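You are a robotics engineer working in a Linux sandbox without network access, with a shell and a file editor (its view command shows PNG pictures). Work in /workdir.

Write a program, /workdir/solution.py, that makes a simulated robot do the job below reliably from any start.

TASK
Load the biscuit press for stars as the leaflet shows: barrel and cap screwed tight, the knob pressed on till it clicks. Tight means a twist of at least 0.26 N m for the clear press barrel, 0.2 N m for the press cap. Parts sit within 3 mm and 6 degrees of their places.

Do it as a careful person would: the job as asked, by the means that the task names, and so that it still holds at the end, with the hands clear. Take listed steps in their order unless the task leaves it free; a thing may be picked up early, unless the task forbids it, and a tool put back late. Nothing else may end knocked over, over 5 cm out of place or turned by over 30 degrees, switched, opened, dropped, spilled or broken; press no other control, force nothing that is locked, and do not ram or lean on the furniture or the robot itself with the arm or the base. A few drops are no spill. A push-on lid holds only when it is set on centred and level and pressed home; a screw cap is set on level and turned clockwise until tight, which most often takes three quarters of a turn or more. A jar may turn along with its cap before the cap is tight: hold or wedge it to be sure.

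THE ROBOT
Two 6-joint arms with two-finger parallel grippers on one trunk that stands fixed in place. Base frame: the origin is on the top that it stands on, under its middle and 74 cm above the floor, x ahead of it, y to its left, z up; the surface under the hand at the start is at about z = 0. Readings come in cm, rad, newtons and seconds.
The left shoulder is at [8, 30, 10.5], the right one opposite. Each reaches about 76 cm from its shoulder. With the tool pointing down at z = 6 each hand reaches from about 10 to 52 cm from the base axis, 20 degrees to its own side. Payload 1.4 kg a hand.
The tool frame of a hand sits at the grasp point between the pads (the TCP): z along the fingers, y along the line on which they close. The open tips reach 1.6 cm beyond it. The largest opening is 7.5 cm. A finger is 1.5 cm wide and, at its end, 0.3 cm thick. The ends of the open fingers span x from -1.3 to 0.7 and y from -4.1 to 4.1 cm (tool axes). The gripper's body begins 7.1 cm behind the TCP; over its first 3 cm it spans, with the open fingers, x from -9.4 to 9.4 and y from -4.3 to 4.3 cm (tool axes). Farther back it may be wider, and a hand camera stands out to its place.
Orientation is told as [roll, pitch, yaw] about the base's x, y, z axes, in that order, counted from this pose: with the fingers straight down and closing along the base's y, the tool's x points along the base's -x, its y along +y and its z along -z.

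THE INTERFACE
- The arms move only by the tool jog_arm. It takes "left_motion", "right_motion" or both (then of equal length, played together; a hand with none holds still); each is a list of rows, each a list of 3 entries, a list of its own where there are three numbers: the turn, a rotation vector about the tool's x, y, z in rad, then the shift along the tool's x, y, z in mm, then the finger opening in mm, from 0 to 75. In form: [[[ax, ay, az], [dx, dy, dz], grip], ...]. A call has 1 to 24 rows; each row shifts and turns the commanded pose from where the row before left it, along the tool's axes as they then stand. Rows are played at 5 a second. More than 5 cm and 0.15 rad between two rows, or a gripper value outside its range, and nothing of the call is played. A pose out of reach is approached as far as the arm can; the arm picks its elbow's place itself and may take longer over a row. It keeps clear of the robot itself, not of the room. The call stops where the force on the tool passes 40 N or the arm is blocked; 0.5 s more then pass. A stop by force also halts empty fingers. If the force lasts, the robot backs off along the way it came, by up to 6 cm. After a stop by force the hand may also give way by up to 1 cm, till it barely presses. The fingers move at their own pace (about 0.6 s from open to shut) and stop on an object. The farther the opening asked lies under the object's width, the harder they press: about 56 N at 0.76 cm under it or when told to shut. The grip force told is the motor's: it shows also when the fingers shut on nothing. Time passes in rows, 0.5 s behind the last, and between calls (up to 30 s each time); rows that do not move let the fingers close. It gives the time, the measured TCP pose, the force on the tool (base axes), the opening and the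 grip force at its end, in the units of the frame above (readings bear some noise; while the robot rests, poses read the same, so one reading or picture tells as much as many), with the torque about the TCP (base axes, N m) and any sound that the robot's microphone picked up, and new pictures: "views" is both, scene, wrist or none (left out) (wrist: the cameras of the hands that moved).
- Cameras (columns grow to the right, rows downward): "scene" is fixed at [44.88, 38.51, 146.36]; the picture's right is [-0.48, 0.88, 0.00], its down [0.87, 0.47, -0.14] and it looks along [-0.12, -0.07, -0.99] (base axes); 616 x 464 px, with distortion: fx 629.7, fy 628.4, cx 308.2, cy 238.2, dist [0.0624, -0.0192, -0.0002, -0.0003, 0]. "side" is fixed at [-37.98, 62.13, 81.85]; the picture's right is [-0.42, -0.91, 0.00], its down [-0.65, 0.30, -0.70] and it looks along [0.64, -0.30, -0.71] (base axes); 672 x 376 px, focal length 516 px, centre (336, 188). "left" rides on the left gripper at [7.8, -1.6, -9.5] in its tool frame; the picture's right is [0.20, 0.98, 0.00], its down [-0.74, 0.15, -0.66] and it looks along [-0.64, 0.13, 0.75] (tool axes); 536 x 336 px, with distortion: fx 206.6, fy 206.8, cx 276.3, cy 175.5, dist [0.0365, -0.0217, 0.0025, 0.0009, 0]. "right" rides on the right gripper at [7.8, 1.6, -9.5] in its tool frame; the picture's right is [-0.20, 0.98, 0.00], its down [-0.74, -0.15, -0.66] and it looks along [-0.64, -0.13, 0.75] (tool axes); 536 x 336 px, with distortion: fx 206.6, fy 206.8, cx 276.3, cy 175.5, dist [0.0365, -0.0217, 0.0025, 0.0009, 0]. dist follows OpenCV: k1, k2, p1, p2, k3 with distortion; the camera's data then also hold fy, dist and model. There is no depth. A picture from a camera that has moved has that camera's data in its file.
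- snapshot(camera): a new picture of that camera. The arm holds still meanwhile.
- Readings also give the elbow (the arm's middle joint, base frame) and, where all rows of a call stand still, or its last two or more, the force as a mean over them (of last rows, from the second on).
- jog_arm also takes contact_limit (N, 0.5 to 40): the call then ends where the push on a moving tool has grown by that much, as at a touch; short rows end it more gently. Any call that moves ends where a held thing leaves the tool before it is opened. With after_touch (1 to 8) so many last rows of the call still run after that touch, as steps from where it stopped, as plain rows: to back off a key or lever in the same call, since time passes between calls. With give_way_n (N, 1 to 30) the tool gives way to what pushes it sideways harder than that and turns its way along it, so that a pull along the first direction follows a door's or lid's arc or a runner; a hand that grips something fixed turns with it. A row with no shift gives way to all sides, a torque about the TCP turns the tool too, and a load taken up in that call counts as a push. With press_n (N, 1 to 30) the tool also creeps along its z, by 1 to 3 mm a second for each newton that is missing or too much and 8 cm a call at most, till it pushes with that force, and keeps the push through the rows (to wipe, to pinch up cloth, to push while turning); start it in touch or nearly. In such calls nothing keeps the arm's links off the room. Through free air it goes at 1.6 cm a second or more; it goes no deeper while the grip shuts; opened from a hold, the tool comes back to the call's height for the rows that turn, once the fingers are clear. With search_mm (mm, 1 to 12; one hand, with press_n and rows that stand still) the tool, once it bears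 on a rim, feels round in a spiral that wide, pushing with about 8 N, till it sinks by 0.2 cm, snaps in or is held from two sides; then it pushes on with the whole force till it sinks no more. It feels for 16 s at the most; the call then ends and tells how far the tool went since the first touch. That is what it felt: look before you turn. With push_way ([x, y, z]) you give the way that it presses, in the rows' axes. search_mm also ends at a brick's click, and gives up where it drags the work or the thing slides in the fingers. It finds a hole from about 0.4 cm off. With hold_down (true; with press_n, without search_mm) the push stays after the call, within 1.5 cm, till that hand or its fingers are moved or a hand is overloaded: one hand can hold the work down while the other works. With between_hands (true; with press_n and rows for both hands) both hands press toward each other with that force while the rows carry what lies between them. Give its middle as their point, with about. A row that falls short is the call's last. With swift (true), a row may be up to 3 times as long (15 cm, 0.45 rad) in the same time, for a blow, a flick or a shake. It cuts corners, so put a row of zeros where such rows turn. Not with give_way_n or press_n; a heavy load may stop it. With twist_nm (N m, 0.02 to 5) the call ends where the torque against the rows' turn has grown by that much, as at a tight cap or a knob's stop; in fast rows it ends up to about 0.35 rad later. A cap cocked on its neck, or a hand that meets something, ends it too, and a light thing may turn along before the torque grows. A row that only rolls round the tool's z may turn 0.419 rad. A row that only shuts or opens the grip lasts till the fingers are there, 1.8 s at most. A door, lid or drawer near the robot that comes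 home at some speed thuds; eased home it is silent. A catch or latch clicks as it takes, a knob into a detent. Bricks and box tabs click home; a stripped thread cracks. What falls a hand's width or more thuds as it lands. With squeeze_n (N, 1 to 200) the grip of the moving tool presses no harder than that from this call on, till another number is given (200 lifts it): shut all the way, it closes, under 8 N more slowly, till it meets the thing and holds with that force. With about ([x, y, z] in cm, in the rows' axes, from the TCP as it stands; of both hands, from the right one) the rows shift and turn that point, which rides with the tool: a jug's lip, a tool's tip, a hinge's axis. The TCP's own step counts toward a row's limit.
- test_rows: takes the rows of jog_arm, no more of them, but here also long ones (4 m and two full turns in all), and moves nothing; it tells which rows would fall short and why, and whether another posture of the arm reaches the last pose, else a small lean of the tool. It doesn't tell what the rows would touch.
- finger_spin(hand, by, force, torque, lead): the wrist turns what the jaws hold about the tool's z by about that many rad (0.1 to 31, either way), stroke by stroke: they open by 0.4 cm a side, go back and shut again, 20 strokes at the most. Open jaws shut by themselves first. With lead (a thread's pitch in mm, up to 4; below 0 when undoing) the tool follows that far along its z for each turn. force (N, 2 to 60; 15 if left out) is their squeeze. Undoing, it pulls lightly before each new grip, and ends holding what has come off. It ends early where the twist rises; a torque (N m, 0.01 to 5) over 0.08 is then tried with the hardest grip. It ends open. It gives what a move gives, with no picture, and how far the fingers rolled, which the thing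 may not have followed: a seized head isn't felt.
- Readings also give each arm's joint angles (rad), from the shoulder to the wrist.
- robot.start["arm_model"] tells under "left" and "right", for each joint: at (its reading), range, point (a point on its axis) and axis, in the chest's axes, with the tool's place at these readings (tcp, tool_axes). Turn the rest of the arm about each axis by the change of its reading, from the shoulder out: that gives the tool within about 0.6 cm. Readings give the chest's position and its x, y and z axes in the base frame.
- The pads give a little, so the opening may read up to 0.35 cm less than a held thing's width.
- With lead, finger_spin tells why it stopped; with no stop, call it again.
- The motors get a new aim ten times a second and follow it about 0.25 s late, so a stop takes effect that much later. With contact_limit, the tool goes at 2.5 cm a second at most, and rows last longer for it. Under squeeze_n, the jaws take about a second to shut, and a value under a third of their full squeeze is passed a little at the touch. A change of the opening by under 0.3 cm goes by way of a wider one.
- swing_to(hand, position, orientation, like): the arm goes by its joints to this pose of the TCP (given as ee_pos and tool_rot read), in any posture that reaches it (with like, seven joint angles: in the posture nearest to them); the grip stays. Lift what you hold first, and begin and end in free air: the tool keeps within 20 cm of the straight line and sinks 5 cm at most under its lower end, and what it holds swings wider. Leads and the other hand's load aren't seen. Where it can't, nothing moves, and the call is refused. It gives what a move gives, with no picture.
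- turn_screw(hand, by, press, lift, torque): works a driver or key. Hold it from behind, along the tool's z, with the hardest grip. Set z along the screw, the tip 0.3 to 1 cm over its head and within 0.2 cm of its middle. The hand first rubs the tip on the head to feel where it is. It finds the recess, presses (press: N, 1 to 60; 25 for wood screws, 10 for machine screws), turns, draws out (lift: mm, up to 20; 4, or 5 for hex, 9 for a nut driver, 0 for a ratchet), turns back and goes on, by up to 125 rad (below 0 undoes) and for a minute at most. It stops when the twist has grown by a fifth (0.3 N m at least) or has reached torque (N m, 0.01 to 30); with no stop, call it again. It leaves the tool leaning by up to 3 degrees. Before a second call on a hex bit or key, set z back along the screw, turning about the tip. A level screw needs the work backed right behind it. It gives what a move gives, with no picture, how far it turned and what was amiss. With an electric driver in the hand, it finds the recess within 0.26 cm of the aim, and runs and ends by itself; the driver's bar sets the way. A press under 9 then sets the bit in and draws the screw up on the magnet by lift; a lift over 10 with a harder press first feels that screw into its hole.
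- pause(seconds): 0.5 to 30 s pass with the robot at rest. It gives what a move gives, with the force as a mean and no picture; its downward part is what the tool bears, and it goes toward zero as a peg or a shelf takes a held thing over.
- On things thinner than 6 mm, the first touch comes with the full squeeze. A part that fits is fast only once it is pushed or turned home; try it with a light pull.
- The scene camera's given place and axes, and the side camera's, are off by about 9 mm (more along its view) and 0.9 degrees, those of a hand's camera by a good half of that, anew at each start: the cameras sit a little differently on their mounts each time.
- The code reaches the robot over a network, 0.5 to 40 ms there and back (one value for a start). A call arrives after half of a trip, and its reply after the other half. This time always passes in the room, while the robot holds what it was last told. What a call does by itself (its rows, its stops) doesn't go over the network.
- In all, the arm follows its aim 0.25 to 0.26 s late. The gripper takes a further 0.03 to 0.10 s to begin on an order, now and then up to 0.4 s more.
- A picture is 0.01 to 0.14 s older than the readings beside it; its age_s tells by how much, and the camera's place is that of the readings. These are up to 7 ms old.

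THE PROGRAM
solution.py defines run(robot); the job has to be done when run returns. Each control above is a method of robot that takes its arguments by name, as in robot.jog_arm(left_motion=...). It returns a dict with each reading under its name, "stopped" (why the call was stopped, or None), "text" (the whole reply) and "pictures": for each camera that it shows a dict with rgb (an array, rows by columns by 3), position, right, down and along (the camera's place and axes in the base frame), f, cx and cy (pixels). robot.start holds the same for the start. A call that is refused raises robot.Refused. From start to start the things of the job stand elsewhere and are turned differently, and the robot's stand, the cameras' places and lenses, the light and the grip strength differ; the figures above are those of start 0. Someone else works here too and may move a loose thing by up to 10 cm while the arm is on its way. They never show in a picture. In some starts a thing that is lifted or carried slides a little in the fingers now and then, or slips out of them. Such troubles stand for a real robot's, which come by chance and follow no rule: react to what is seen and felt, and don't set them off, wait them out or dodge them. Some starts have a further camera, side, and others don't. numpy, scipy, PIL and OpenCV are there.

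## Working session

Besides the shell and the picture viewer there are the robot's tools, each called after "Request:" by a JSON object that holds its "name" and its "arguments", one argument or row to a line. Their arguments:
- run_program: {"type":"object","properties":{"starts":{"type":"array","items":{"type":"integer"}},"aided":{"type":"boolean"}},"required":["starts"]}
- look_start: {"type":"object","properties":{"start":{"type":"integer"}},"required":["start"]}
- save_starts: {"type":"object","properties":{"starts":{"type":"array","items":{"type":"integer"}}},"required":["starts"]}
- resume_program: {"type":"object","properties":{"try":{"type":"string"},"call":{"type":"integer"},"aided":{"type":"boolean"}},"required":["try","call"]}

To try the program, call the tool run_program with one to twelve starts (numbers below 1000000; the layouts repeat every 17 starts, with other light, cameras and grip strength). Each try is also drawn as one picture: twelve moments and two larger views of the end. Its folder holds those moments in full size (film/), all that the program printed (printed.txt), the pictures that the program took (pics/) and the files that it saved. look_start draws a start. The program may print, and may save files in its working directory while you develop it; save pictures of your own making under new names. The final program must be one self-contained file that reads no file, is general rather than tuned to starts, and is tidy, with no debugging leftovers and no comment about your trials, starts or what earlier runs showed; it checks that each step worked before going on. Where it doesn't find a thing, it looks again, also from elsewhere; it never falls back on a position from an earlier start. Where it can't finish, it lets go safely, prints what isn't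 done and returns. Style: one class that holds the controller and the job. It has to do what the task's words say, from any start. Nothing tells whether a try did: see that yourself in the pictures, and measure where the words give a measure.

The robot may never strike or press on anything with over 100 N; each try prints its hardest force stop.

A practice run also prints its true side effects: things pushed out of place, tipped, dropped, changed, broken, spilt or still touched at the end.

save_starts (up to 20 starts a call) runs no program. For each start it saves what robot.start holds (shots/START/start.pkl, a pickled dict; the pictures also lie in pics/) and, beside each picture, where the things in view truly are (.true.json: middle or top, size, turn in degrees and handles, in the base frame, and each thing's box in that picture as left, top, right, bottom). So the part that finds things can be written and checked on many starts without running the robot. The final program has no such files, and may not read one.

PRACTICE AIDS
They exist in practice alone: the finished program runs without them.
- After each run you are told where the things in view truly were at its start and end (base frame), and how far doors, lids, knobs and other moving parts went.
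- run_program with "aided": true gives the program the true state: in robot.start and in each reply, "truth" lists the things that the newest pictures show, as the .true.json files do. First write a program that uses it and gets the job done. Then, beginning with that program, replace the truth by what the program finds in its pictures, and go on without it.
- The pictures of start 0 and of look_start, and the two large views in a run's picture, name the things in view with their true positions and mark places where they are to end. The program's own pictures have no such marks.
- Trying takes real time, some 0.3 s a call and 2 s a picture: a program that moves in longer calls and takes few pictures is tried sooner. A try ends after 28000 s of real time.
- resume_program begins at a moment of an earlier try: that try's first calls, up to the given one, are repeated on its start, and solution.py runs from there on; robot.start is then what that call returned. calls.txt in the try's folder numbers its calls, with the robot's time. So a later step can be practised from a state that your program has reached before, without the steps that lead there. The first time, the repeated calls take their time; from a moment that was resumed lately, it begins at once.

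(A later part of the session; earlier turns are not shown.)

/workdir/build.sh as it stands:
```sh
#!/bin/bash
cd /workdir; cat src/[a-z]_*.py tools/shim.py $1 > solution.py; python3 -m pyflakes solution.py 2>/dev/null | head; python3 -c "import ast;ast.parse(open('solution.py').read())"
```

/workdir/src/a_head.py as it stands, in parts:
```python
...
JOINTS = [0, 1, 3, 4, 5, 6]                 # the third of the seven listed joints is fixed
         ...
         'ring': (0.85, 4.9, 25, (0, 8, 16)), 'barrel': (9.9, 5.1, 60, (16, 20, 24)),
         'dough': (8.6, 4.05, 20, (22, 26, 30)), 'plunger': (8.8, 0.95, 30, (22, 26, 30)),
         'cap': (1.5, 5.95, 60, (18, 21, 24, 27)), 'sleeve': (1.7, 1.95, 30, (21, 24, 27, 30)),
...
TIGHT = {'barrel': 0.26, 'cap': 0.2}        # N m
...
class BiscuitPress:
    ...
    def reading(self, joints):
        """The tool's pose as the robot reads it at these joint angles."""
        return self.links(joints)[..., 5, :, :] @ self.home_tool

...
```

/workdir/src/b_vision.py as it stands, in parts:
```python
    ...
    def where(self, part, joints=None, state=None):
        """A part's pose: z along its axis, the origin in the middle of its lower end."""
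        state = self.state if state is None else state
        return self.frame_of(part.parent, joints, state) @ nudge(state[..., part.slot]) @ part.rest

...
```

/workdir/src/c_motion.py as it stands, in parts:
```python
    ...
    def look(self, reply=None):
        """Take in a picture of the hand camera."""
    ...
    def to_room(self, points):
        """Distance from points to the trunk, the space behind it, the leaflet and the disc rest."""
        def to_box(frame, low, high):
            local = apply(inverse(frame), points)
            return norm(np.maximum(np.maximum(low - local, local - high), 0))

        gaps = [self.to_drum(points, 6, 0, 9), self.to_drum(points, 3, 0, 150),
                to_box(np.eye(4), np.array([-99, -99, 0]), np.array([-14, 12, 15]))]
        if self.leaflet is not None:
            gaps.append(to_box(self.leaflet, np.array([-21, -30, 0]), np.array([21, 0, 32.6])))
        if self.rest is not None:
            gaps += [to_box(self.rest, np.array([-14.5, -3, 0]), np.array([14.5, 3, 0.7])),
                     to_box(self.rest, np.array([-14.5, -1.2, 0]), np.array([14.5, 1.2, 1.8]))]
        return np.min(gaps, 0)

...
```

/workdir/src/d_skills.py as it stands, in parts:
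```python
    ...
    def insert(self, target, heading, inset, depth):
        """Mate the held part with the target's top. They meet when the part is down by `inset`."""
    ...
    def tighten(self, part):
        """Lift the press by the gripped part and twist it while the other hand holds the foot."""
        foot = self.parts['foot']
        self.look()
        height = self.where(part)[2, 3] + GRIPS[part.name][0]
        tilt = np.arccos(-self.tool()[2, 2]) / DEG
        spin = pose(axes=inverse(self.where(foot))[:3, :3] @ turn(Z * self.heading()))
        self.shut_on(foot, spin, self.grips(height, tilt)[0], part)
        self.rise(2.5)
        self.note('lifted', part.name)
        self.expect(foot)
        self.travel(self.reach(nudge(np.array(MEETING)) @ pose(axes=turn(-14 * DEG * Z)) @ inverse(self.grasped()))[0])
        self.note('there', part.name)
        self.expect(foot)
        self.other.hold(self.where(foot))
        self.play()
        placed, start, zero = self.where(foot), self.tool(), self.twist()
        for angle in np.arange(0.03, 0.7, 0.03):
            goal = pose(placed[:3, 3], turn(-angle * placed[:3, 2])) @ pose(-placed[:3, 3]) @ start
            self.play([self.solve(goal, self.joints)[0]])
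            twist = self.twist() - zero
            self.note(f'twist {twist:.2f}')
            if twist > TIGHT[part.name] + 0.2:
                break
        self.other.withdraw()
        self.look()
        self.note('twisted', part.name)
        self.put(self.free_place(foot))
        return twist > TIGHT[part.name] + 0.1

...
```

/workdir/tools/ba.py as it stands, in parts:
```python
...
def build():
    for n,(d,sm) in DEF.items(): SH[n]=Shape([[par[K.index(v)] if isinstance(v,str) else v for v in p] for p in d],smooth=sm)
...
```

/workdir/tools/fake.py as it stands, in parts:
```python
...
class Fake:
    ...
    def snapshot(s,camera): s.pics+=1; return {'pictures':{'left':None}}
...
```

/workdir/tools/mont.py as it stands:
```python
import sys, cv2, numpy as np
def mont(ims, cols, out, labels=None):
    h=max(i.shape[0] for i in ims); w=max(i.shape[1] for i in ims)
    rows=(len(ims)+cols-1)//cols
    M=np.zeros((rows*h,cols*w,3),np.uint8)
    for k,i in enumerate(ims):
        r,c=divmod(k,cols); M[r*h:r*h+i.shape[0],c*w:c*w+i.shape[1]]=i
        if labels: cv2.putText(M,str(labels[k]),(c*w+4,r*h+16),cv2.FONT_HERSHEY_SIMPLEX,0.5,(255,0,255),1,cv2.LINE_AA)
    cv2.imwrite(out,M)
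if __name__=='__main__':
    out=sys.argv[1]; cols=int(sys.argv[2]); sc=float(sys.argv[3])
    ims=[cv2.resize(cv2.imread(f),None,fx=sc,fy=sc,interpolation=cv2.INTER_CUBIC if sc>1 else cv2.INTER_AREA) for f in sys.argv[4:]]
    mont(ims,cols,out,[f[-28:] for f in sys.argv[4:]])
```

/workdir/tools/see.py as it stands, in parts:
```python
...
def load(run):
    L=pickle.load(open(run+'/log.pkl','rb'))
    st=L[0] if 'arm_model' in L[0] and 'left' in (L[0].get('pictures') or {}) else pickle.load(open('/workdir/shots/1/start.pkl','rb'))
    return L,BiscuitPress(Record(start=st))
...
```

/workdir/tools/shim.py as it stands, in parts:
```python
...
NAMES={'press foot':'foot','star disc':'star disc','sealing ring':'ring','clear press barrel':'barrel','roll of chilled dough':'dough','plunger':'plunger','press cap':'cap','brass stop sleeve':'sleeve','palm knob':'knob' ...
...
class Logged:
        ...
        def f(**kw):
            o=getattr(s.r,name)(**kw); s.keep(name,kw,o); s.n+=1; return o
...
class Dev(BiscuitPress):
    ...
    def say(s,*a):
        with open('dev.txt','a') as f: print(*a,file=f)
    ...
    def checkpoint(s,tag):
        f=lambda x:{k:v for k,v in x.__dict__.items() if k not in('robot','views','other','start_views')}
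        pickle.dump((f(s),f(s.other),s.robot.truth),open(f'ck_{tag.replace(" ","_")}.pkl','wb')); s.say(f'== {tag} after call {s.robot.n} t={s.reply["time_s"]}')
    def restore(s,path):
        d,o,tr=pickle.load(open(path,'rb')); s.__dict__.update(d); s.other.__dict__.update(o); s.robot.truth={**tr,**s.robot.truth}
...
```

View /workdir/runs/018_start2/film.png

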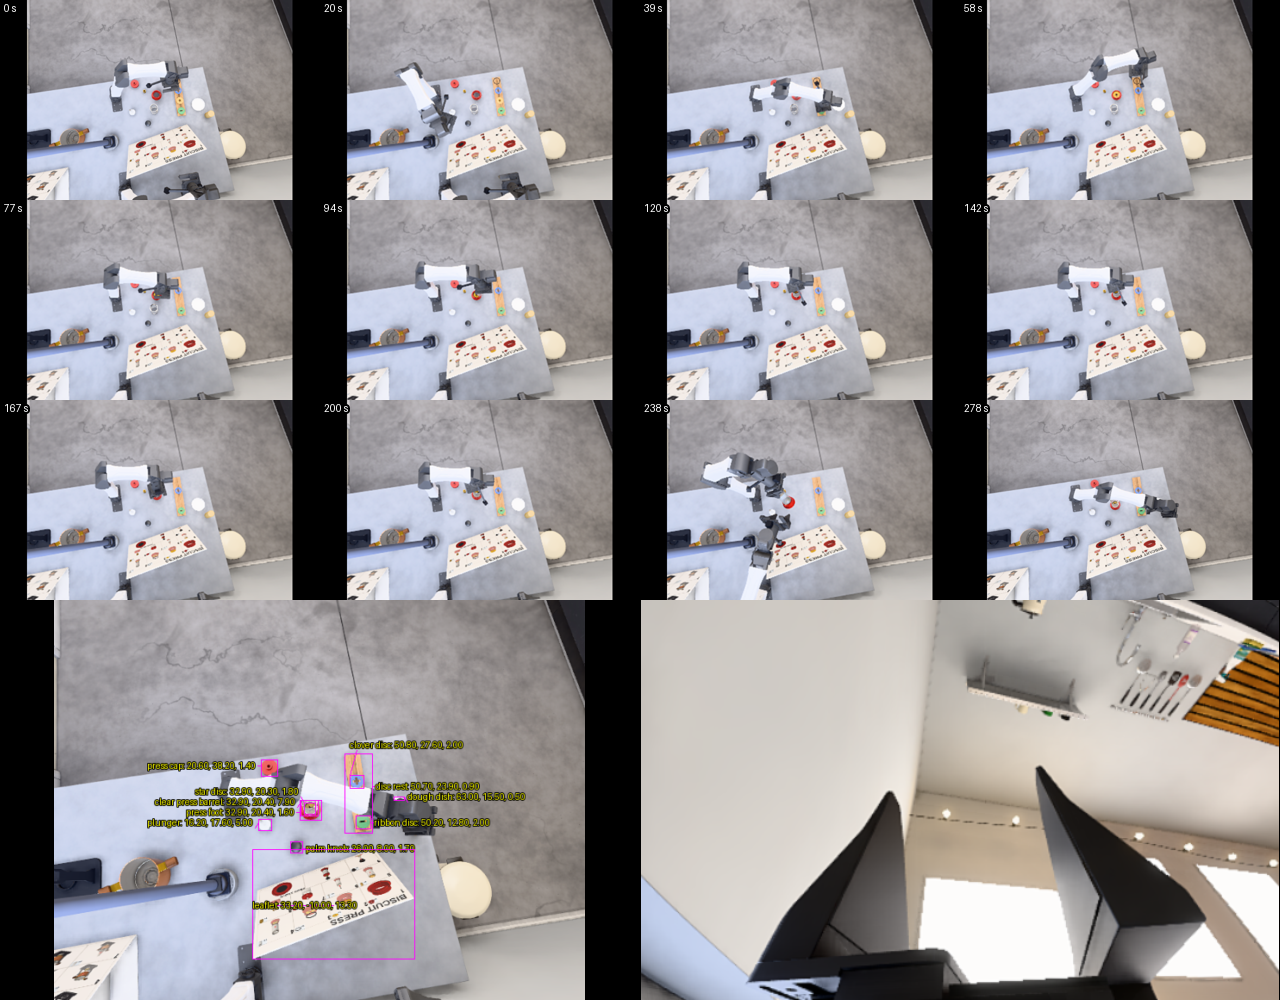

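```bash
cd /workdir; cat tools/see.py; python3 - <<'EOF'
import pickle,glob,os
L=pickle.load(open('runs/018_start2/log.pkl','rb'))
for i,o in enumerate(L):
    if i>=180 and 'left_ee_pos' in o: print(i,o['call'],o['left_ee_pos'],o['left_tool_rot'],o['left_grip_width'],o['left_grasp_force'],bool(o.get('pictures')),{k:v for k,v in o['kw'].items() if k!='left_motion'})
print(L[-1]['text'])
EOF
ls runs/018_start2/
```

```text
# see.py RUN scale cols calls|all [x0,y0,x1,y1] [raw]: wrist pictures with the filter's overlay
import sys,pickle,glob; sys.path.insert(0,'/workdir/tools')
exec(''.join(open(f).read() for f in sorted(glob.glob('/workdir/src/[a-z]_*.py'))))
from mont import mont
def load(run):
    L=pickle.load(open(run+'/log.pkl','rb'))
    st=L[0] if 'arm_model' in L[0] and 'left' in (L[0].get('pictures') or {}) else pickle.load(open('/workdir/shots/1/start.pkl','rb'))
    return L,BiscuitPress(Record(start=st))
def restore(B,o):
    s=o['snap']; B.state=s['state'].copy(); B.joints=s['joints']; B.width=s['width']
    for p in B.parts.values(): p.rest,p.parent=s['parts'].get(p.name,(None,None))
    B.held=next((p for p in B.known() if p.parent=='hand'),None)
    v=B.develop(o['pictures']['left']); v.matched=s['matched']; return v
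def overlay(B,v,rgb,k,box,raw=False):
    x0,y0,x1,y1=box; im=cv2.resize(rgb[y0:y1,x0:x1,::-1],None,fx=k,fy=k,interpolation=cv2.INTER_CUBIC)
    if not raw:
      for n,s in B.predict(v,B.state,[p.name for p in B.known()]).items():
        for u in B.project(s.points)-[x0,y0]: cv2.circle(im,tuple(np.round(((u+.5)*k-.5)*16).astype(int)),9,(0,200,0) if n in v.matched else (255,0,255),-1,cv2.LINE_AA,4)
    return im
if __name__=='__main__':
    L,B=load(sys.argv[1]); k=float(sys.argv[2]); ok=[i for i,o in enumerate(L) if 'snap' in o and 'left' in (o.get('pictures') or {})]
    a=sys.argv[4]; idx=ok if a=='all' else [i for i in ok if int(a.split('-')[0])<=i<=int(a.split('-')[1])] if '-' in a else [min(ok,key=lambda i:abs(i-int(x))) for x in a.split(',')]
    box=list(map(int,sys.argv[5].split(','))) if len(sys.argv)>5 else (0,0,536,336)
    mont([overlay(B,restore(B,L[i]),L[i]['pictures']['left']['rgb'],k,box,len(sys.argv)>6) for i in idx],int(sys.argv[3]),'/workdir/out/m.png',idx)
181 jog_arm [67.33, 6.77, 13.74] [0.021, -0.969, -0.379] 6.86 0.2 True {'views': 'wrist'}
182 jog_arm [67.17, 7.34, 9.78] [0.021, -0.934, -0.379] 6.86 0.0 True {'views': 'wrist'}
183 jog_arm [67.27, 7.27, 9.87] [0.023, -0.941, -0.38] 6.86 0.0 False {}
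184 jog_arm [67.38, 7.51, 8.67] [0.009, -0.942, -0.365] 6.86 0.1 True {'views': 'wrist'}
185 jog_arm [67.39, 7.54, 8.66] [0.009, -0.942, -0.365] 6.86 0.1 False {}
186 jog_arm [67.38, 7.46, 8.66] [0.009, -0.942, -0.365] 6.86 0.0 False {}
187 jog_arm [67.52, 7.49, 8.6] [0.01, -0.951, -0.366] 6.86 0.1 False {}
188 jog_arm [67.35, 7.54, 8.51] [0.009, -0.94, -0.366] 6.86 0.0 False {}
189 jog_arm [67.5, 7.5, 8.67] [0.008, -0.949, -0.364] 6.86 0.1 False {}
190 jog_arm [67.42, 7.53, 8.64] [0.009, -0.942, -0.365] 6.86 0.0 False {}
191 jog_arm [67.38, 7.47, 8.67] [0.007, -0.944, -0.365] 3.58 15.3 False {'squeeze_n': 20}
time_s: 277.8
left_ee_pos: [67.38, 7.47, 8.67]
left_tool_rot: [0.007, -0.944, -0.365]
left_ft_force: [-1.9, 0.6, -0.4]
left_mean force: [0.59, -0.42, 0.03]
left_wrist_torque: [0.03, 0.03, -0.01]
left_grip_width: 3.58
left_grasp_force: 15.3
left_joint angles: [0.351, 0.937, 0.0, 0.864, 0.394, 1.566, -0.009]
left_elbow: [27.93, 22.1, 26.18]
right_ee_pos: [49.29, -31.7, 44.79]
right_tool_rot: [-1.648, -1.114, 1.665]
right_ft_force: [-0.4, -0.2, -0.5]
right_mean force: [-0.3, 0.11, -0.48]
right_wrist_torque: [0.03, -0.02, 0.02]
right_grip_width: 7.5
right_grasp_force: 0.0
right_joint angles: [-0.007, -0.204, 0.0, 1.539, 0.201, 1.539, -0.456]
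right_elbow: [2.91, -30.11, 36.57]
left joints allow a turn about the tool's z of: [2.094, -2.094]
chest position: [0.02, 0.01, 10.49]
chest axes: [[1.0, 0.0, 0.0], [0.0, 1.0, 0.0], [0.0, 0.0, 1.0]]
calls.txt
ck_barrel.pkl
ck_barrel_on.pkl
ck_barrel_screwed.pkl
ck_dough.pkl
ck_foot.pkl
ck_ring.pkl
ck_star_disc.pkl
dev.txt
film
film.png
log.pkl
pics
printed.txt
solution.py
```

```bash
cd /workdir; python3 tools/see.py runs/018_start2 1.2 2 180,181,182,184
```

```text
(no output)
```

View /workdir/out/m.png

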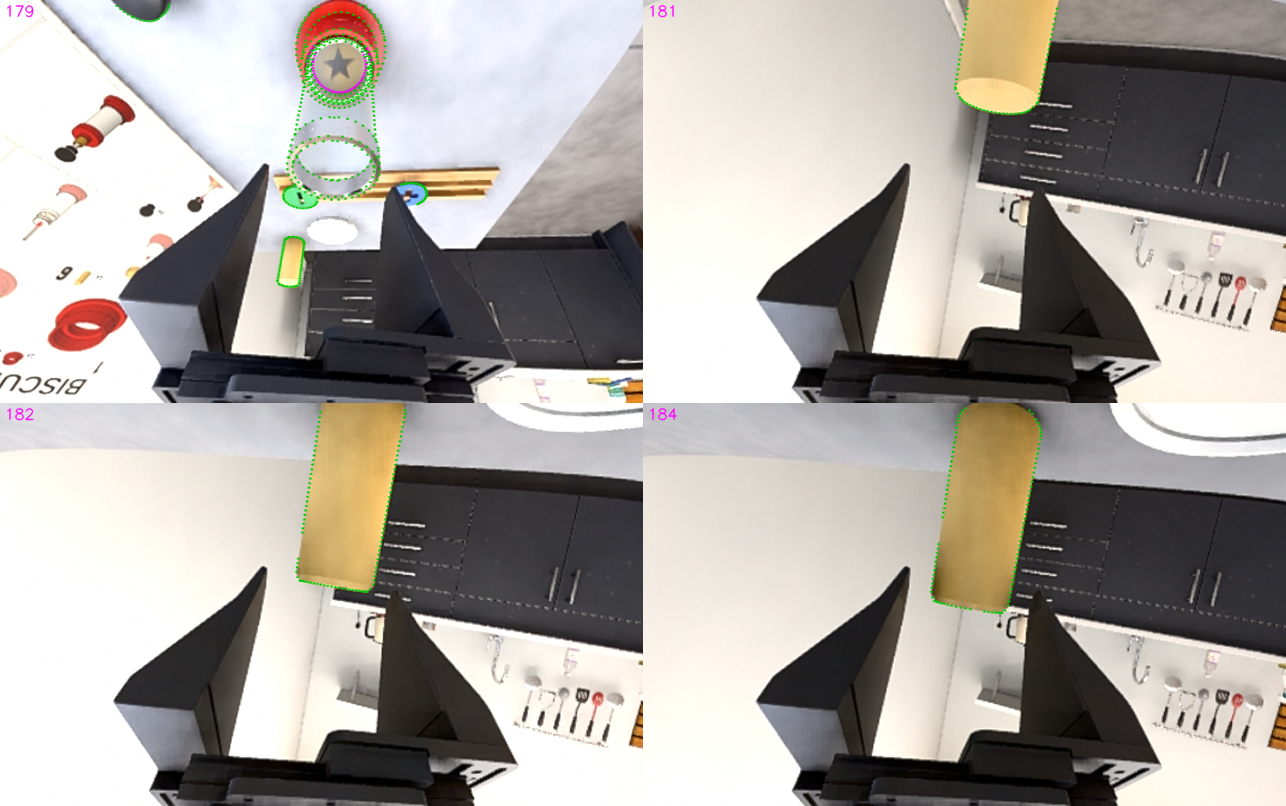

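```bash
cd /workdir; sed -i "s/'dough': (8.6, 4.05, 20/'dough': (8.3, 3.8, 20/" src/a_head.py
cat > res.sh <<'EOF'
#!/bin/bash
# res.sh RUN STEP : go on from the checkpoint before a step
cat > /workdir/expr.py <<EOT
SEED=${3:-True}
def experiment(d):
    d.restore('/workdir/runs/$1/ck_${2// /_}.pkl'); d.seeded=set(NAMES.values())|{'leaflet','disc rest'}; d.watch=['foot']; d.look()
    steps=d.steps(); steps=steps[[n for n,_ in steps].index('$2'):]
    for name,step in steps:
        if name in('cap','sleeve','knob'): d.watch=['foot','plunger']
        d.checkpoint(name); step(d.parts[name])
EOT
cd /workdir; ./build.sh expr.py; grep "== $2 after" runs/$1/dev.txt
EOF
chmod +x res.sh; ./res.sh 018_start2 dough
```

```text
== dough after call 179 t=262.8
```

Request:
{"name": "resume_program", "arguments": {
  "try": "018_start2",
  "call": 179,
  "aided": true
}}

```text
start 2: the program ran to its end; ended at 587 s after 240 calls; force stops 0; side effects: none; picture: runs/019_start2/film.png
truly, at the start (base frame, cm): press foot middle [34.9, 27.2, 1.6], turned 87.0 degrees; star disc middle [50.5, 20.2, 2.0], turned 177.0 degrees; sealing ring middle [51.2, 35.0, 2.0], turned 177.0 degrees; roll of chilled dough middle [67.6, 6.9, 4.5], turned 87.0 degrees; plunger middle [16.2, 17.6, 5.0], turned 37.0 degrees; brass stop sleeve middle [26.8, 31.3, 1.1], turned 95.0 degrees; clear press barrel middle [31.7, 16.3, 5.5], turned -22.0 degrees; press cap middle [20.6, 38.2, 1.4], turned 57.0 degrees; palm knob middle [26.0, 8.0, 1.7], turned -10.0 degrees; clover disc middle [50.8, 27.6, 2.0], turned 177.0 degrees; disc rest middle [50.7, 23.9, 0.9], turned 87.0 degrees; leaflet middle [33.2, -10.0, 13.3], turned -170.0 degrees; ribbon disc middle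 [50.2, 12.8, 2.0], turned 177.0 degrees; dough dish middle [63.0, 15.5, 0.5], turned -180.0 degrees
truly, at the end (base frame, cm): press foot middle [31.6, 20.9, 1.6], turned -63.0 degrees; sealing ring middle [31.7, 20.8, 2.2], turned -63.0 degrees; roll of chilled dough middle [31.6, 20.9, 6.5], turned 97.0 degrees; plunger middle [31.7, 20.9, 15.9], turned 31.0 degrees; brass stop sleeve middle [31.7, 20.9, 16.1], turned 116.0 degrees; clear press barrel middle [31.6, 20.9, 7.9], turned -159.0 degrees; press cap middle [31.6, 20.9, 13.6], turned -23.0 degrees; palm knob middle [31.7, 20.9, 21.0], turned 20.0 degrees; ribbon disc middle [50.2, 12.8, 2.0], turned 177.0 degrees; clover disc middle [50.8, 27.6, 2.0], turned 177.0 degrees; disc rest middle [50.7, 23.9, 0.9], turned 87.0 degrees; leaflet middle [33.2, -10.0, 13.3], turned -170.0 degrees; dough dish middle [63.0, 15.5, 0.5], turned -180.0 degrees
```

```bash
cd /workdir; cat $(ls -dt runs/*|head -1)/dev.txt | cut -c1-300
```

```text
== dough after call 1 t=262.8
[9] picked F=[-1 0 -1] w=3.57 | doug [67.1 7.2 5.9] t2 y87 d[0.01 -0.25 0.09] t1.6 ev0.44/0.7 | foot [32.9 20.4 1.6] t0 y-75 d[-0.10 -0.00 -0.00] t0.0
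[11] aside F=[0 -1 -1] w=3.57 | doug [35.2 19.7 20.2] t2 y87 d[0.03 -0.02 0.10] t1.7 ev0.42/0.8 | foot [32.9 20.4 1.6] t0 y-75 d[-0.10 -0.00 -0.00] t0.0
[11] NOT SEEN barrel None F=[0 -1 -1] w=3.57 | doug [35.2 19.7 20.2] t2 y87 d[0.03 -0.02 0.10] t1.7 ev0.42/0.8 | foot [32.9 20.4 1.6] t0 y-75 d[-0.10 -0.00 -0.00] t0.0
[27] lined F=[0 0 -2] w=3.57 | doug [32.6 20.5 18.3] t2 y87 d[0.06 -0.06 0.16] t1.1 ev0.45/0.8 | foot [32.9 20.4 1.6] t0 y-75 d[-0.10 -0.00 -0.00] t0.0
[28] entered F=[0 -0 -1] w=3.57
[29] down 0.85 F=[0 -1 -2] w=3.57 | doug [32.8 20.5 17.0] t1 y87 d[0.05 -0.10 0.11] t0.4 ev0.44/0.6 | foot [32.9 20.4 1.6] t0 y-75 d[-0.10 -0.00 -0.00] t0.0
[30] in F=[1 -1 -1] w=3.57 | doug [32.9 20.5 11.8] t2 y87 d[0.02 -0.13 0.09] t0.4 ev0.28/0.6 | foot [32.9 20.4 1.6] t0 y-75 d[-0.16 0.08 0.00] t0.0
[32] left F=[1 0 -1] w=5.17 | doug [33.0 20.4 6.5] t0 y87 d[-0.30 0.05 0.00] t0.0 | foot [32.9 20.4 1.6] t0 y-75 d[-0.20 0.05 0.00] t0.0
== plunger after call 32 t=298.8
[44] picked F=[-1 0 -1] w=0.9 | plun [16.1 17.8 7.3] t0 y37 d[-0.03 0.06 -0.00] t0.2 ev0.49/0.8 | foot [32.9 20.4 1.6] t0 y-75 d[-0.01 -0.04 0.00] t0.0 ev0.78/0.2
[46] aside F=[-1 0 -1] w=0.9 | plun [35.6 19.7 20.7] t1 y21 d[-0.02 0.08 0.13] t0.2 ev0.50/0.8 | foot [32.9 20.4 1.6] t0 y-75 d[-0.01 -0.04 0.00] t0.0
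[55] lined F=[0 0 -0] w=0.9 | plun [32.8 20.4 18.5] t0 y21 d[-0.12 0.12 0.18] t1.3 ev0.54/0.8 | foot [32.9 20.4 1.6] t0 y-75 d[-0.08 0.03 0.00] t0.0
[56] entered F=[0 0 -1] w=0.9
[57] down 1.24 F=[1 0 0] w=0.9 | plun [32.9 20.3 17.0] t1 y21 d[-0.02 0.15 0.16] t0.2 ev0.46/0.6 | foot [32.9 20.4 1.6] t0 y-75 d[-0.09 0.04 0.00] t0.0 ev0.72/0.0
[58] in F=[0 -1 0] w=0.9 | plun [32.9 20.4 16.0] t1 y21 d[-0.02 0.07 0.07] t0.2 ev0.55/0.5 | foot [32.9 20.4 1.6] t0 y-75 d[-0.10 0.04 0.00] t0.0 ev0.74/0.1
[60] left F=[-0 0 -1] w=2.5 | plun [32.8 20.4 15.9] t0 y21 d[0.03 0.12 0.06] t1.2 ev0.58/0.8 | foot [32.9 20.4 1.6] t0 y-75 d[-0.11 0.05 0.00] t0.0
== cap after call 60 t=329.8
[69] picked F=[-0 0 -0] w=5.77 | cap [20.5 38.0 3.6] t0 y57 d[-0.00 0.12 0.04] t0.6 ev0.88/0.8 | foot [32.9 20.4 1.6] t0 y-75 d[-0.10 0.05 0.00] t0.0 | plun [32.8 20.4 15.9] t0 y21 d[0.03 0.12 0.06] t1.2
[71] aside F=[-0 1 -1] w=5.77 | cap [35.7 19.6 24.3] t2 y-33 d[-0.14 0.14 0.09] t0.9 ev0.78/0.8 | foot [32.9 20.4 1.6] t0 y-75 d[0.13 0.01 0.00] t0.0 | plun [32.8 20.4 15.9] t0 y21 d[0.20 0.10 0.12] t1.8 ev0.52/0.7
[78] lined F=[1 0 0] w=5.77 | cap [32.8 20.5 21.1] t1 y-33 d[-0.04 0.14 0.08] t1.5 ev0.75/0.8 | foot [32.9 20.4 1.6] t0 y-75 d[-0.03 0.04 0.01] t0.0 ev0.69/0.0 | plun [32.8 20.4 15.9] t0 y21 d[0.15 0.11 0.02] t1.2 ev0.57/0.4
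[79] entered F=[-1 1 -1] w=5.77
[80] down 2.69 F=[1 -1 2] w=5.77 | cap [32.8 20.4 19.5] t1 y-33 d[0.05 0.13 0.08] t0.1 ev0.71/0.8 | foot [32.9 20.4 1.6] t0 y-75 d[-0.04 0.04 0.01] t0.0 ev0.74/0.1 | plun [32.9 20.4 15.9] t0 y21 d[0.02 0.12 0.07] t1.1 ev0.63/0.5
== rod after call 80 t=354.5
[91] lined F=[0 -0 -1] w=5.77 | cap [32.8 20.4 15.0] t1 y-34 d[-0.05 0.10 0.07] t1.3 ev0.65/0.7 | foot [32.9 20.4 1.6] t0 y-75 d[-0.06 0.03 0.01] t0.0 ev0.71/0.3 | plun [32.8 20.4 15.9] t0 y20 d[0.08 0.11 0.08] t1.1 ev0.51/0.3
[92] entered F=[-0 -0 -1] w=5.77
[93] down 0.52 F=[-1 0 5] w=5.77 | cap [32.9 20.4 14.2] t0 y-33 d[-0.08 0.08 0.12] t0.3 ev0.63/0.7 | foot [32.9 20.4 1.6] t0 y-75 d[-0.07 0.03 0.01] t0.0 ev0.72/0.4 | plun [32.8 20.4 16.0] t0 y20 d[0.08 0.11 -0.01] t1.1 ev0.58/0.3
== cap_on after call 93 t=364.6
[95] turned 1.4 F=[-2 1 9] w=5.77
[101] regripped F=[-0 -1 0] w=5.84
[103] turned 3.1 F=[-1 -1 9] w=5.84
[109] regripped F=[1 1 0] w=5.85
[111] turned 3.1 F=[-2 0 8] w=5.85
[119] regripped F=[-0 -1 -0] w=5.84
[121] turned 3.1 F=[-2 -0 9] w=5.84
[127] regripped F=[-0 1 -0] w=5.83
[129] turned 3.2 F=[-2 -0 7] w=5.83
[135] regripped F=[1 0 0] w=5.88
[137] turned 3.1 F=[-2 1 10] w=5.88
[150] regripped F=[1 -0 -0] w=5.85
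[152] turned 3.0 F=[-1 -0 10] w=5.85
== cap_screwed after call 153 t=480.3
[156] lifted F=[-1 1 -4] w=5.85 | cap [33.2 20.5 15.5] t2 y-104 d[0.02 0.13 0.16] t1.3 ev0.36/0.7 | foot [32.9 20.6 3.5] t2 y-165 d[0.02 0.09 0.10] t1.4 ev0.67/0.6 | plun [33.3 20.5 17.8] t2 y-70 d[0.05 0.12 0.25] t2.0 ev0.41/0.2
[157] there F=[-0 -1 -5] w=5.85 | cap [25.3 22.2 32.5] t23 y-13 d[-0.22 0.18 0.08] t23.7 ev0.79/0.7 | foot [28.6 18.7 21.5] t23 y-78 d[-0.21 0.15 0.03] t23.6 ev0.65/0.6 | plun [24.6 22.9 34.6] t23 y21 d[-0.18 0.23 0.15] t24.6 ev0.50/0.2
[162] holding F=[-0 -1 -0] w=5.83
[164] twist 0.13 F=[1 -1 -2] w=5.85
[165] twist 0.17 F=[1 1 -0] w=5.85
[166] twist 0.15 F=[-0 0 -4] w=5.85
[167] twist 0.20 F=[1 -2 -4] w=5.85
[168] twist 0.20 F=[1 0 -3] w=5.85
[169] twist 0.15 F=[1 0 -2] w=5.85
[170] twist 0.24 F=[2 -1 -4] w=5.85
[171] twist 0.17 F=[0 -2 -3] w=5.85
[172] twist 0.25 F=[1 -2 -4] w=5.85
[173] twist 0.25 F=[0 -2 -3] w=5.85
[174] twist 0.25 F=[0 -2 -4] w=5.85
[175] twist 0.26 F=[0 -2 -2] w=5.85
[176] twist 0.25 F=[0 -3 -4] w=5.85
[177] twist 0.40 F=[1 -3 -3] w=5.85
[180] twisted F=[1 -3 -3] w=5.85 | cap [25.4 22.5 32.3] t22 y-38 d[0.07 0.02 0.14] t23.6 ev0.83/0.7 | foot [28.6 19.2 21.2] t22 y-81 d[0.15 -0.18 0.17] t23.4 ev0.69/0.6 | plun [24.7 23.2 34.3] t22 y16 d[0.14 0.07 0.31] t24.5 ev0.58/0.2
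[184] put F=[-2 1 2] w=5.85
== sleeve after call 186 t=521.6
[195] picked F=[-1 -1 -2] w=1.92 | slee [26.7 31.3 3.5] t0 y95 d[-0.03 0.09 -0.07] t0.4 ev0.83/0.5 | foot [31.6 20.8 1.6] t0 y-63 d[0.01 0.07 0.00] t0.0 ev0.77/0.5 | plun [31.6 20.8 15.9] t0 y30 d[-0.00 0.16 0.15] t1.1
[197] aside F=[-1 0 -1] w=1.92 | slee [34.6 19.5 24.3] t1 y114 d[-0.16 0.13 0.06] t0.8 ev0.79/0.5 | foot [31.6 20.8 1.6] t0 y-63 d[-0.08 0.10 0.00] t0.0 | plun [31.6 20.8 15.9] t0 y30 d[-0.10 0.18 0.15] t1.1 ev0.24/0.5
[197] NOT SEEN plunger namespace(score=np.float64(0.2377427261722468), share=np.float64(0.45408163265306123), distance=np.float64(16.91106809771943)) F=[-1 0 -1] w=1.92 | slee [34.6 19.5 24.3] t1 y114 d[-0.16 0.13 0.06] t0.8 ev0.79/0.5 | foot [31.6 20.8 1.6] t0 y-63 d[-0.08 0.10 0.00] t0.0 | plun [3
[206] lined F=[-0 -0 0] w=1.92 | slee [31.3 20.9 22.4] t1 y115 d[-0.08 0.16 0.12] t1.6 ev0.81/0.5 | foot [31.6 20.8 1.6] t0 y-63 d[-0.05 0.08 -0.00] t0.0 | plun [31.6 20.8 15.9] t0 y30 d[-0.07 0.16 0.15] t1.1 ev0.30/0.3
[207] entered F=[-0 0 0] w=1.92
[208] down 1.09 F=[1 -1 0] w=1.92 | slee [31.5 20.9 20.9] t1 y115 d[-0.08 0.11 0.07] t0.2 ev0.84/0.5 | foot [31.6 20.8 1.6] t0 y-63 d[-0.05 0.08 -0.00] t0.0 ev0.68/0.0 | plun [31.6 20.9 15.9] t0 y30 d[-0.06 0.07 0.15] t1.1 ev0.24/0.2
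[209] in F=[0 -2 1] w=1.92 | slee [31.6 21.0 16.1] t1 y115 d[-0.09 0.04 0.02] t0.7 ev0.60/0.4 | foot [31.6 20.8 1.6] t0 y-63 d[-0.05 0.09 0.00] t0.0 ev0.72/0.2 | plun [31.6 20.9 15.9] t0 y30 d[-0.07 0.07 0.15] t1.1 ev0.13/0.3
[211] left F=[-1 0 -1] w=3.5 | slee [31.6 21.0 16.1] t0 y115 d[-0.03 -0.11 -0.26] t0.0 ev0.12/0.7 | foot [31.6 20.8 1.6] t0 y-63 d[-0.03 0.09 0.00] t0.0 | plun [31.6 20.9 15.9] t0 y30 d[-0.05 0.07 0.15] t1.1 ev0.39/0.3
== knob after call 211 t=551.5
[218] picked F=[-1 0 -1] w=3.79 | knob [25.9 8.1 4.1] t0 y-10 d[-0.16 0.01 0.03] t1.2 ev0.84/0.7 | foot [31.6 20.8 1.6] t0 y-63 d[0.00 0.07 0.00] t0.0 ev0.78/0.4 | plun [31.6 20.9 15.9] t0 y30 d[-0.02 0.05 0.15] t1.1
[220] aside F=[-1 0 -1] w=3.79 | knob [34.2 19.5 25.0] t1 y20 d[-0.21 0.16 0.13] t0.2 ev0.70/0.7 | foot [31.6 20.8 1.6] t0 y-63 d[-0.07 0.11 0.00] t0.0 | plun [31.6 20.9 15.9] t0 y30 d[-0.09 0.09 0.15] t1.1 ev0.37/0.3
[230] lined F=[-0 0 -1] w=3.79 | knob [31.5 20.9 22.9] t2 y19 d[-0.23 0.17 0.03] t1.5 ev0.73/0.7 | foot [31.6 20.8 1.6] t0 y-63 d[-0.05 0.10 0.00] t0.0 | plun [31.6 20.9 15.9] t0 y30 d[-0.06 0.08 0.15] t1.1 ev0.42/0.2
== over after call 230 t=571.0
[231] entered F=[-1 -1 0] w=3.79
[232] down 1.22 F=[1 -0 0] w=3.79 | knob [31.6 21.0 21.4] t1 y20 d[-0.25 0.12 0.06] t0.2 ev0.68/0.7 | foot [31.6 20.8 1.6] t0 y-63 d[-0.05 0.10 0.00] t0.0 | plun [31.6 20.9 16.0] t0 y30 d[-0.07 0.08 0.05] t1.1 ev0.42/0.1
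[233] push 8 1.58 F=[1 -1 4] w=3.79 ['heard: snap'] | knob [31.5 20.9 21.0] t0 y20 d[-0.19 0.16 0.10] t0.5 ev0.73/0.7 | foot [31.6 20.9 1.6] t0 y-63 d[-0.06 0.00 0.00] t0.0 | plun [31.6 20.9 15.9] t0 y31 d[-0.08 0.08 0.15] t1.1 ev0.39/0.1
[234] push 14 1.55 F=[-0 0 14] w=3.79 | knob [31.6 20.9 21.0] t0 y20 d[-0.30 0.13 0.13] t0.3 ev0.71/0.7 | foot [31.6 20.9 1.6] t0 y-63 d[-0.06 0.00 0.00] t0.0 | plun [31.6 20.9 15.9] t0 y31 d[-0.08 0.08 0.15] t1.1 ev0.57/0.1
[235] push 20 1.53 F=[-1 0 20] w=3.79 | knob [31.6 20.9 21.0] t0 y20 d[-0.31 0.10 0.15] t0.4 ev0.74/0.7 | foot [31.6 20.9 1.6] t0 y-63 d[-0.06 0.00 0.00] t0.0 | plun [31.6 20.9 15.9] t0 y31 d[-0.09 0.08 0.15] t1.1
[236] push 26 1.54 F=[-0 0 26] w=3.79 | knob [31.6 20.9 21.0] t0 y20 d[-0.30 0.10 0.14] t0.3 ev0.66/0.7 | foot [31.6 20.9 1.6] t0 y-63 d[-0.07 0.00 0.00] t0.0 | plun [31.6 20.9 15.9] t0 y31 d[-0.09 0.09 0.15] t1.1 ev0.80/0.1
[237] push 32 1.52 F=[-1 1 32] w=3.79 | knob [31.6 20.9 21.0] t0 y20 d[-0.27 0.11 0.16] t0.1 ev0.68/0.7 | foot [31.6 20.9 1.6] t0 y-63 d[-0.07 0.00 0.00] t0.0 | plun [31.6 20.9 15.9] t0 y31 d[-0.09 0.09 0.15] t1.1 ev0.87/0.1
[240] left F=[-1 -0 -1] w=5.37 | knob [31.7 20.9 21.0] t0 y20 d[-0.15 0.10 0.04] t0.9 ev0.83/1.0 | foot [31.6 20.9 1.6] t0 y-63 d[-0.03 0.01 0.00] t0.0 | plun [31.7 20.9 15.9] t0 y31 d[-0.16 0.09 0.15] t1.1 ev0.60/0.1
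```

```bash
cd /workdir; cat > tools/tw.py <<'EOF'
import sys,pickle,glob; sys.path.insert(0,'/workdir/tools')
from see import *
np.set_printoptions(precision=2,suppress=True,linewidth=200)
L,B=load(sys.argv[1]); a,b=int(sys.argv[2]),int(sys.argv[3])
sn=[o for o in L[:a] if 'snap' in o and o['snap']['side']=='left'][-1]; restore(B,sn)
for i in range(a,b):
    o=L[i]
    if 'left_ee_pos' not in o: continue
    B.joints=np.array(o['left_joint angles'])[JOINTS]; W=B.where(B.parts['foot']); f=[]
    for s in('left','right'):
        lev=(o[s+'_ee_pos']-W[:3,3])/100; f.append(W[:3,2]@(o[s+'_wrist_torque']+np.cross(lev,o[s+'_ft_force'])))
    T={t['name']:t for t in o.get('truth') or []} if o.get('pictures') else {}
    print(i,np.array(f),'tz %.2f'%(B.reading(B.joints)[:3,2]@o['left_wrist_torque']),o['left_joint angles'],o['right_joint angles'][0::5],o['left_ft_force'],o['left_grasp_force'],[T[n]['yaw'] for n in('press foot','clear press barrel','press cap') if n in T],[l for l in o['text'].split('\n') if 'heard' in l])
EOF
python3 tools/tw.py runs/019_start2 163 179;python3 tools/tw.py runs/018_start2 163 172; python3 - <<'EOF'
import pickle
L=pickle.load(open('/workdir/runs/019_start2/log.pkl','rb'))
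T={}
for o in L:
    if o.get('pictures'):
        for t in o.get('truth') or []: T[t['name']]=t
for t in T.values(): print({k:v for k,v in t.items() if k not in('box',)})
EOF
```

```text
163 [-0.03  0.03] tz 0.02 [0.236, -0.337, 0.0, 1.332, 1.517, 1.363, 0.084] [1.19, 1.632] [1.0, 1.6, -1.6] 59.3 [] []
164 [ 0.21 -0.11] tz -0.25 [0.234, -0.337, 0.0, 1.332, 1.517, 1.363, 0.079] [1.19, 1.634] [-0.1, 1.1, -0.4] 59.5 [] []
165 [ 0.28 -0.24] tz -0.33 [0.229, -0.335, 0.0, 1.332, 1.517, 1.354, 0.061] [1.192, 1.639] [0.2, 0.0, 0.1] 58.8 [] []
166 [ 0.3  -0.23] tz -0.34 [0.23, -0.335, 0.0, 1.332, 1.517, 1.347, 0.04] [1.194, 1.641] [0.9, -0.5, -0.3] 59.7 [] []
167 [ 0.36 -0.31] tz -0.42 [0.227, -0.335, 0.0, 1.33, 1.517, 1.337, 0.012] [1.194, 1.642] [-0.1, 0.4, -0.3] 58.8 [] []
168 [ 0.4  -0.38] tz -0.44 [0.223, -0.335, 0.0, 1.33, 1.517, 1.328, -0.016] [1.194, 1.644] [-0.2, -0.7, 0.5] 59.0 [] []
169 [ 0.41 -0.39] tz -0.46 [0.225, -0.335, 0.0, 1.33, 1.517, 1.321, -0.037] [1.194, 1.646] [1.3, -0.1, 0.6] 58.5 [] []
170 [ 0.52 -0.5 ] tz -0.60 [0.223, -0.335, 0.0, 1.33, 1.517, 1.314, -0.061] [1.192, 1.646] [1.4, 0.1, 0.2] 59.1 [] []
171 [0.01 0.03] tz 0.00 [0.23, -0.335, 0.0, 1.33, 1.527, 1.314, -0.119] [1.194, 1.639] [0.5, -0.2, -0.9] 59.1 [] []
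{'name': 'press foot', 'centre': [31.6, 20.9, 1.6], 'size': [7.4, 7.4, 3.2], 'yaw': -63.0, 'tilt': 0, 'foot_top_z': [0.0, 3.2]}
{'name': 'star disc', 'centre': [31.6, 20.8, 1.8], 'size': [4.9, 4.9, 0.4], 'yaw': 117.0, 'tilt': 0, 'foot_top_z': [1.6, 2.0]}
{'name': 'sealing ring', 'centre': [31.7, 20.8, 2.2], 'size': [5.0, 5.0, 0.4], 'yaw': -63.0, 'tilt': 0, 'foot_top_z': [2.0, 2.4]}
{'name': 'roll of chilled dough', 'centre': [31.6, 20.9, 6.5], 'size': [4.1, 4.1, 9.0], 'yaw': 97.0, 'tilt': 0, 'foot_top_z': [2.0, 11.0]}
{'name': 'plunger', 'centre': [31.7, 20.9, 15.9], 'size': [4.2, 4.2, 9.9], 'yaw': 31.0, 'tilt': 0, 'foot_top_z': [11.0, 20.9]}
{'name': 'brass stop sleeve', 'centre': [31.7, 20.9, 16.1], 'size': [2.0, 2.0, 2.2], 'yaw': 116.0, 'tilt': 0, 'foot_top_z': [15.0, 17.2]}
{'name': 'clear press barrel', 'centre': [31.6, 20.9, 7.9], 'size': [5.2, 5.2, 11.0], 'yaw': -159.0, 'tilt': 0, 'foot_top_z': [2.4, 13.4]}
{'name': 'press cap', 'centre': [31.6, 20.9, 13.6], 'size': [6.0, 6.0, 2.8], 'yaw': -23.0, 'tilt': 0, 'foot_top_z': [12.2, 15.0]}
{'name': 'palm knob', 'centre': [31.7, 20.9, 21.0], 'size': [4.0, 4.0, 3.4], 'yaw': 20.0, 'tilt': 0, 'foot_top_z': [19.3, 22.7]}
{'name': 'ribbon disc', 'centre': [50.2, 12.8, 2.0], 'size': [4.9, 4.9, 0.4], 'yaw': 177.0, 'tilt': 0, 'foot_top_z': [1.8, 2.2]}
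{'name': 'disc rest', 'centre': [50.7, 23.9, 0.9], 'size': [29.0, 6.0, 1.8], 'yaw': 87.0, 'tilt': 0, 'foot_top_z': [0.0, 1.8]}
{'name': 'clover disc', 'centre': [50.8, 27.6, 2.0], 'size': [4.9, 4.9, 0.4], 'yaw': 177.0, 'tilt': 0, 'foot_top_z': [1.8, 2.2]}
{'name': 'leaflet', 'centre': [33.2, -10.0, 13.3], 'size': [42.0, 19.3, 26.5], 'yaw': -170.0, 'tilt': 0, 'foot_top_z': [0.0, 26.5]}
{'name': 'dough dish', 'centre': [63.0, 15.5, 0.5], 'size': [9.2, 9.2, 0.9], 'yaw': -180.0, 'tilt': 0, 'foot_top_z': [0.0, 0.9]}
{'name': 'copper kettle', 'centre': [-23.0, 6.5, 4.5], 'size': [24.0, 12.0, 8.9], 'yaw': -165.0, 'tilt': 0, 'foot_top_z': [0.0, 8.9]}Traceback (most recent call last):
  File "/workdir/tools/tw.py", line 4, in <module>
    L,B=load(sys.argv[1]); a,b=int(sys.argv[2]),int(sys.argv[3])
        ~~~~^^^^^^^^^^^^^
  File "/workdir/tools/see.py", line 8, in load
    return L,BiscuitPress(Record(start=st))
             ~~~~~~~~~~~~^^^^^^^^^^^^^^^^^^
  File "<string>", line 177, in __init__
  File "<string>", line 168, in __init__
KeyError: 'right'
```

```bash
cd /workdir; sed -i "s/'left' in (L\[0\].get('pictures') or {})/len(L[0].get('pictures') or {})>=3/" tools/see.py; python3 tools/tw.py runs/019_start2 163 179
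```

```text
163 [ 0.04 -0.02] tz -0.04 [0.178, -0.349, 0.0, 1.312, 1.538, 1.337, 0.051] [1.182, 1.597] [0.8, 0.7, -4.8] 58.8 [] []
164 [ 0.17 -0.16] tz -0.16 [0.175, -0.349, 0.0, 1.312, 1.539, 1.333, 0.04] [1.182, 1.597] [0.7, -1.0, -1.6] 59.0 [] []
165 [ 0.21 -0.2 ] tz -0.31 [0.176, -0.351, 0.0, 1.318, 1.538, 1.325, 0.016] [1.182, 1.597] [1.1, 1.4, -0.3] 58.8 [] []
166 [ 0.17 -0.2 ] tz -0.24 [0.168, -0.344, 0.0, 1.316, 1.539, 1.309, -0.016] [1.182, 1.6] [-0.3, 0.5, -3.7] 59.6 [] []
167 [ 0.23 -0.23] tz -0.21 [0.162, -0.344, 0.0, 1.316, 1.539, 1.297, -0.047] [1.182, 1.6] [0.9, -1.5, -4.1] 59.3 [] []
168 [ 0.24 -0.23] tz -0.31 [0.168, -0.344, 0.0, 1.316, 1.539, 1.29, -0.073] [1.182, 1.6] [0.6, 0.3, -2.7] 59.2 [] []
169 [ 0.19 -0.18] tz -0.25 [0.166, -0.344, 0.0, 1.316, 1.539, 1.283, -0.098] [1.182, 1.6] [0.8, 0.5, -2.0] 58.7 [] []
170 [ 0.29 -0.26] tz -0.33 [0.164, -0.346, 0.0, 1.316, 1.539, 1.276, -0.119] [1.182, 1.6] [1.5, -0.7, -3.6] 59.4 [] []
171 [ 0.23 -0.17] tz -0.22 [0.157, -0.346, 0.0, 1.316, 1.539, 1.262, -0.152] [1.182, 1.6] [0.2, -1.8, -2.7] 59.4 [] []
172 [ 0.31 -0.26] tz -0.33 [0.155, -0.344, 0.0, 1.316, 1.541, 1.253, -0.183] [1.182, 1.6] [1.0, -1.7, -3.5] 59.0 [] []
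173 [ 0.28 -0.29] tz -0.27 [0.15, -0.344, 0.0, 1.314, 1.543, 1.241, -0.213] [1.182, 1.602] [0.5, -1.9, -3.4] 58.6 [] []
174 [ 0.31 -0.25] tz -0.28 [0.15, -0.342, 0.0, 1.314, 1.545, 1.229, -0.244] [1.182, 1.604] [0.3, -2.0, -3.8] 59.0 [] []
175 [ 0.31 -0.28] tz -0.29 [0.145, -0.342, 0.0, 1.314, 1.545, 1.218, -0.276] [1.182, 1.606] [0.3, -2.3, -2.5] 58.4 [] []
176 [ 0.28 -0.28] tz -0.23 [0.14, -0.337, 0.0, 1.311, 1.55, 1.204, -0.312] [1.182, 1.607] [0.5, -2.9, -3.7] 58.5 [] []
177 [ 0.45 -0.42] tz -0.41 [0.136, -0.335, 0.0, 1.311, 1.55, 1.194, -0.339] [1.182, 1.611] [0.6, -3.4, -2.8] 58.9 [] []
178 [ 0.02 -0.  ] tz -0.01 [0.136, -0.335, 0.0, 1.311, 1.564, 1.194, -0.382] [1.18, 1.595] [0.4, 0.8, -4.2] 58.9 [] []
```

```bash
cd /workdir; grep -n " 480.3 s" runs/019_start2/calls.txt; cat > expr.py <<'EOF'
SEED=True
def experiment(d):
    d.restore('/workdir/runs/019_start2/ck_cap_screwed.pkl'); d.seeded=set(NAMES.values())|{'leaflet','disc rest'}; d.watch=['foot','barrel','cap']
    TIGHT['cap']=1.0
    tw=d.twist
    def twist():
        t=tw(); o=d.robot.snapshot(camera='side'); T={t['name']:t['yaw'] for t in o['truth']}
        d.say('   ',[T.get(n) for n in('press foot','clear press barrel','press cap')],round(t,2)); return t
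    d.twist=twist
    d.tighten(d.parts['cap'])
EOF
sed -i 's/for angle in np.arange(0.03, 0.7, 0.03):/for angle in np.arange(0.03, 1.3, 0.03):/' src/d_skills.py; ./build.sh expr.py; python3 -c "
import pickle;print(pickle.load(open('/workdir/shots/2/start.pkl','rb'))['pictures'].keys())"
```

```text
332:332 480.3 s jog_arm
333:333 480.3 s snapshot
dict_keys(['scene', 'right', 'left', 'side'])
```

Request:
{"name": "resume_program", "arguments": {
  "try": "019_start2",
  "call": 332,
  "aided": true
}}

```text
start 2: the program ran to its end; ended at 531 s after 70 calls; force stops 0; side effects: none; picture: runs/020_start2/film.png
truly, at the start (base frame, cm): press foot middle [34.9, 27.2, 1.6], turned 87.0 degrees; star disc middle [50.5, 20.2, 2.0], turned 177.0 degrees; sealing ring middle [51.2, 35.0, 2.0], turned 177.0 degrees; roll of chilled dough middle [67.6, 6.9, 4.5], turned 87.0 degrees; plunger middle [16.2, 17.6, 5.0], turned 37.0 degrees; brass stop sleeve middle [26.8, 31.3, 1.1], turned 95.0 degrees; clear press barrel middle [31.7, 16.3, 5.5], turned -22.0 degrees; press cap middle [20.6, 38.2, 1.4], turned 57.0 degrees; palm knob middle [26.0, 8.0, 1.7], turned -10.0 degrees; clover disc middle [50.8, 27.6, 2.0], turned 177.0 degrees; disc rest middle [50.7, 23.9, 0.9], turned 87.0 degrees; leaflet middle [33.2, -10.0, 13.3], turned -170.0 degrees; ribbon disc middle [50.2, 12.8, 2.0], turned 177.0 degrees; dough dish middle [63.0, 15.5, 0.5], turned -180.0 degrees
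truly, at the end (base frame, cm): press foot middle [31.5, 20.7, 1.6], turned -52.0 degrees; roll of chilled dough middle [31.5, 20.8, 6.5], turned 107.0 degrees; plunger middle [31.5, 20.8, 15.9], turned 42.0 degrees; brass stop sleeve middle [26.8, 31.3, 1.1], turned 95.0 degrees; clear press barrel middle [31.5, 20.7, 7.9], turned -158.0 degrees; press cap middle [31.5, 20.7, 13.6], turned -22.0 degrees; palm knob middle [26.0, 8.0, 1.7], turned -10.0 degrees; ribbon disc middle [50.2, 12.8, 2.0], turned 177.0 degrees; clover disc middle [50.8, 27.6, 2.0], turned 177.0 degrees; disc rest middle [50.7, 23.9, 0.9], turned 87.0 degrees; leaflet middle [33.2, -10.0, 13.3], turned -170.0 degrees; dough dish middle [63.0, 15.5, 0.5], turned -180.0 degrees
```

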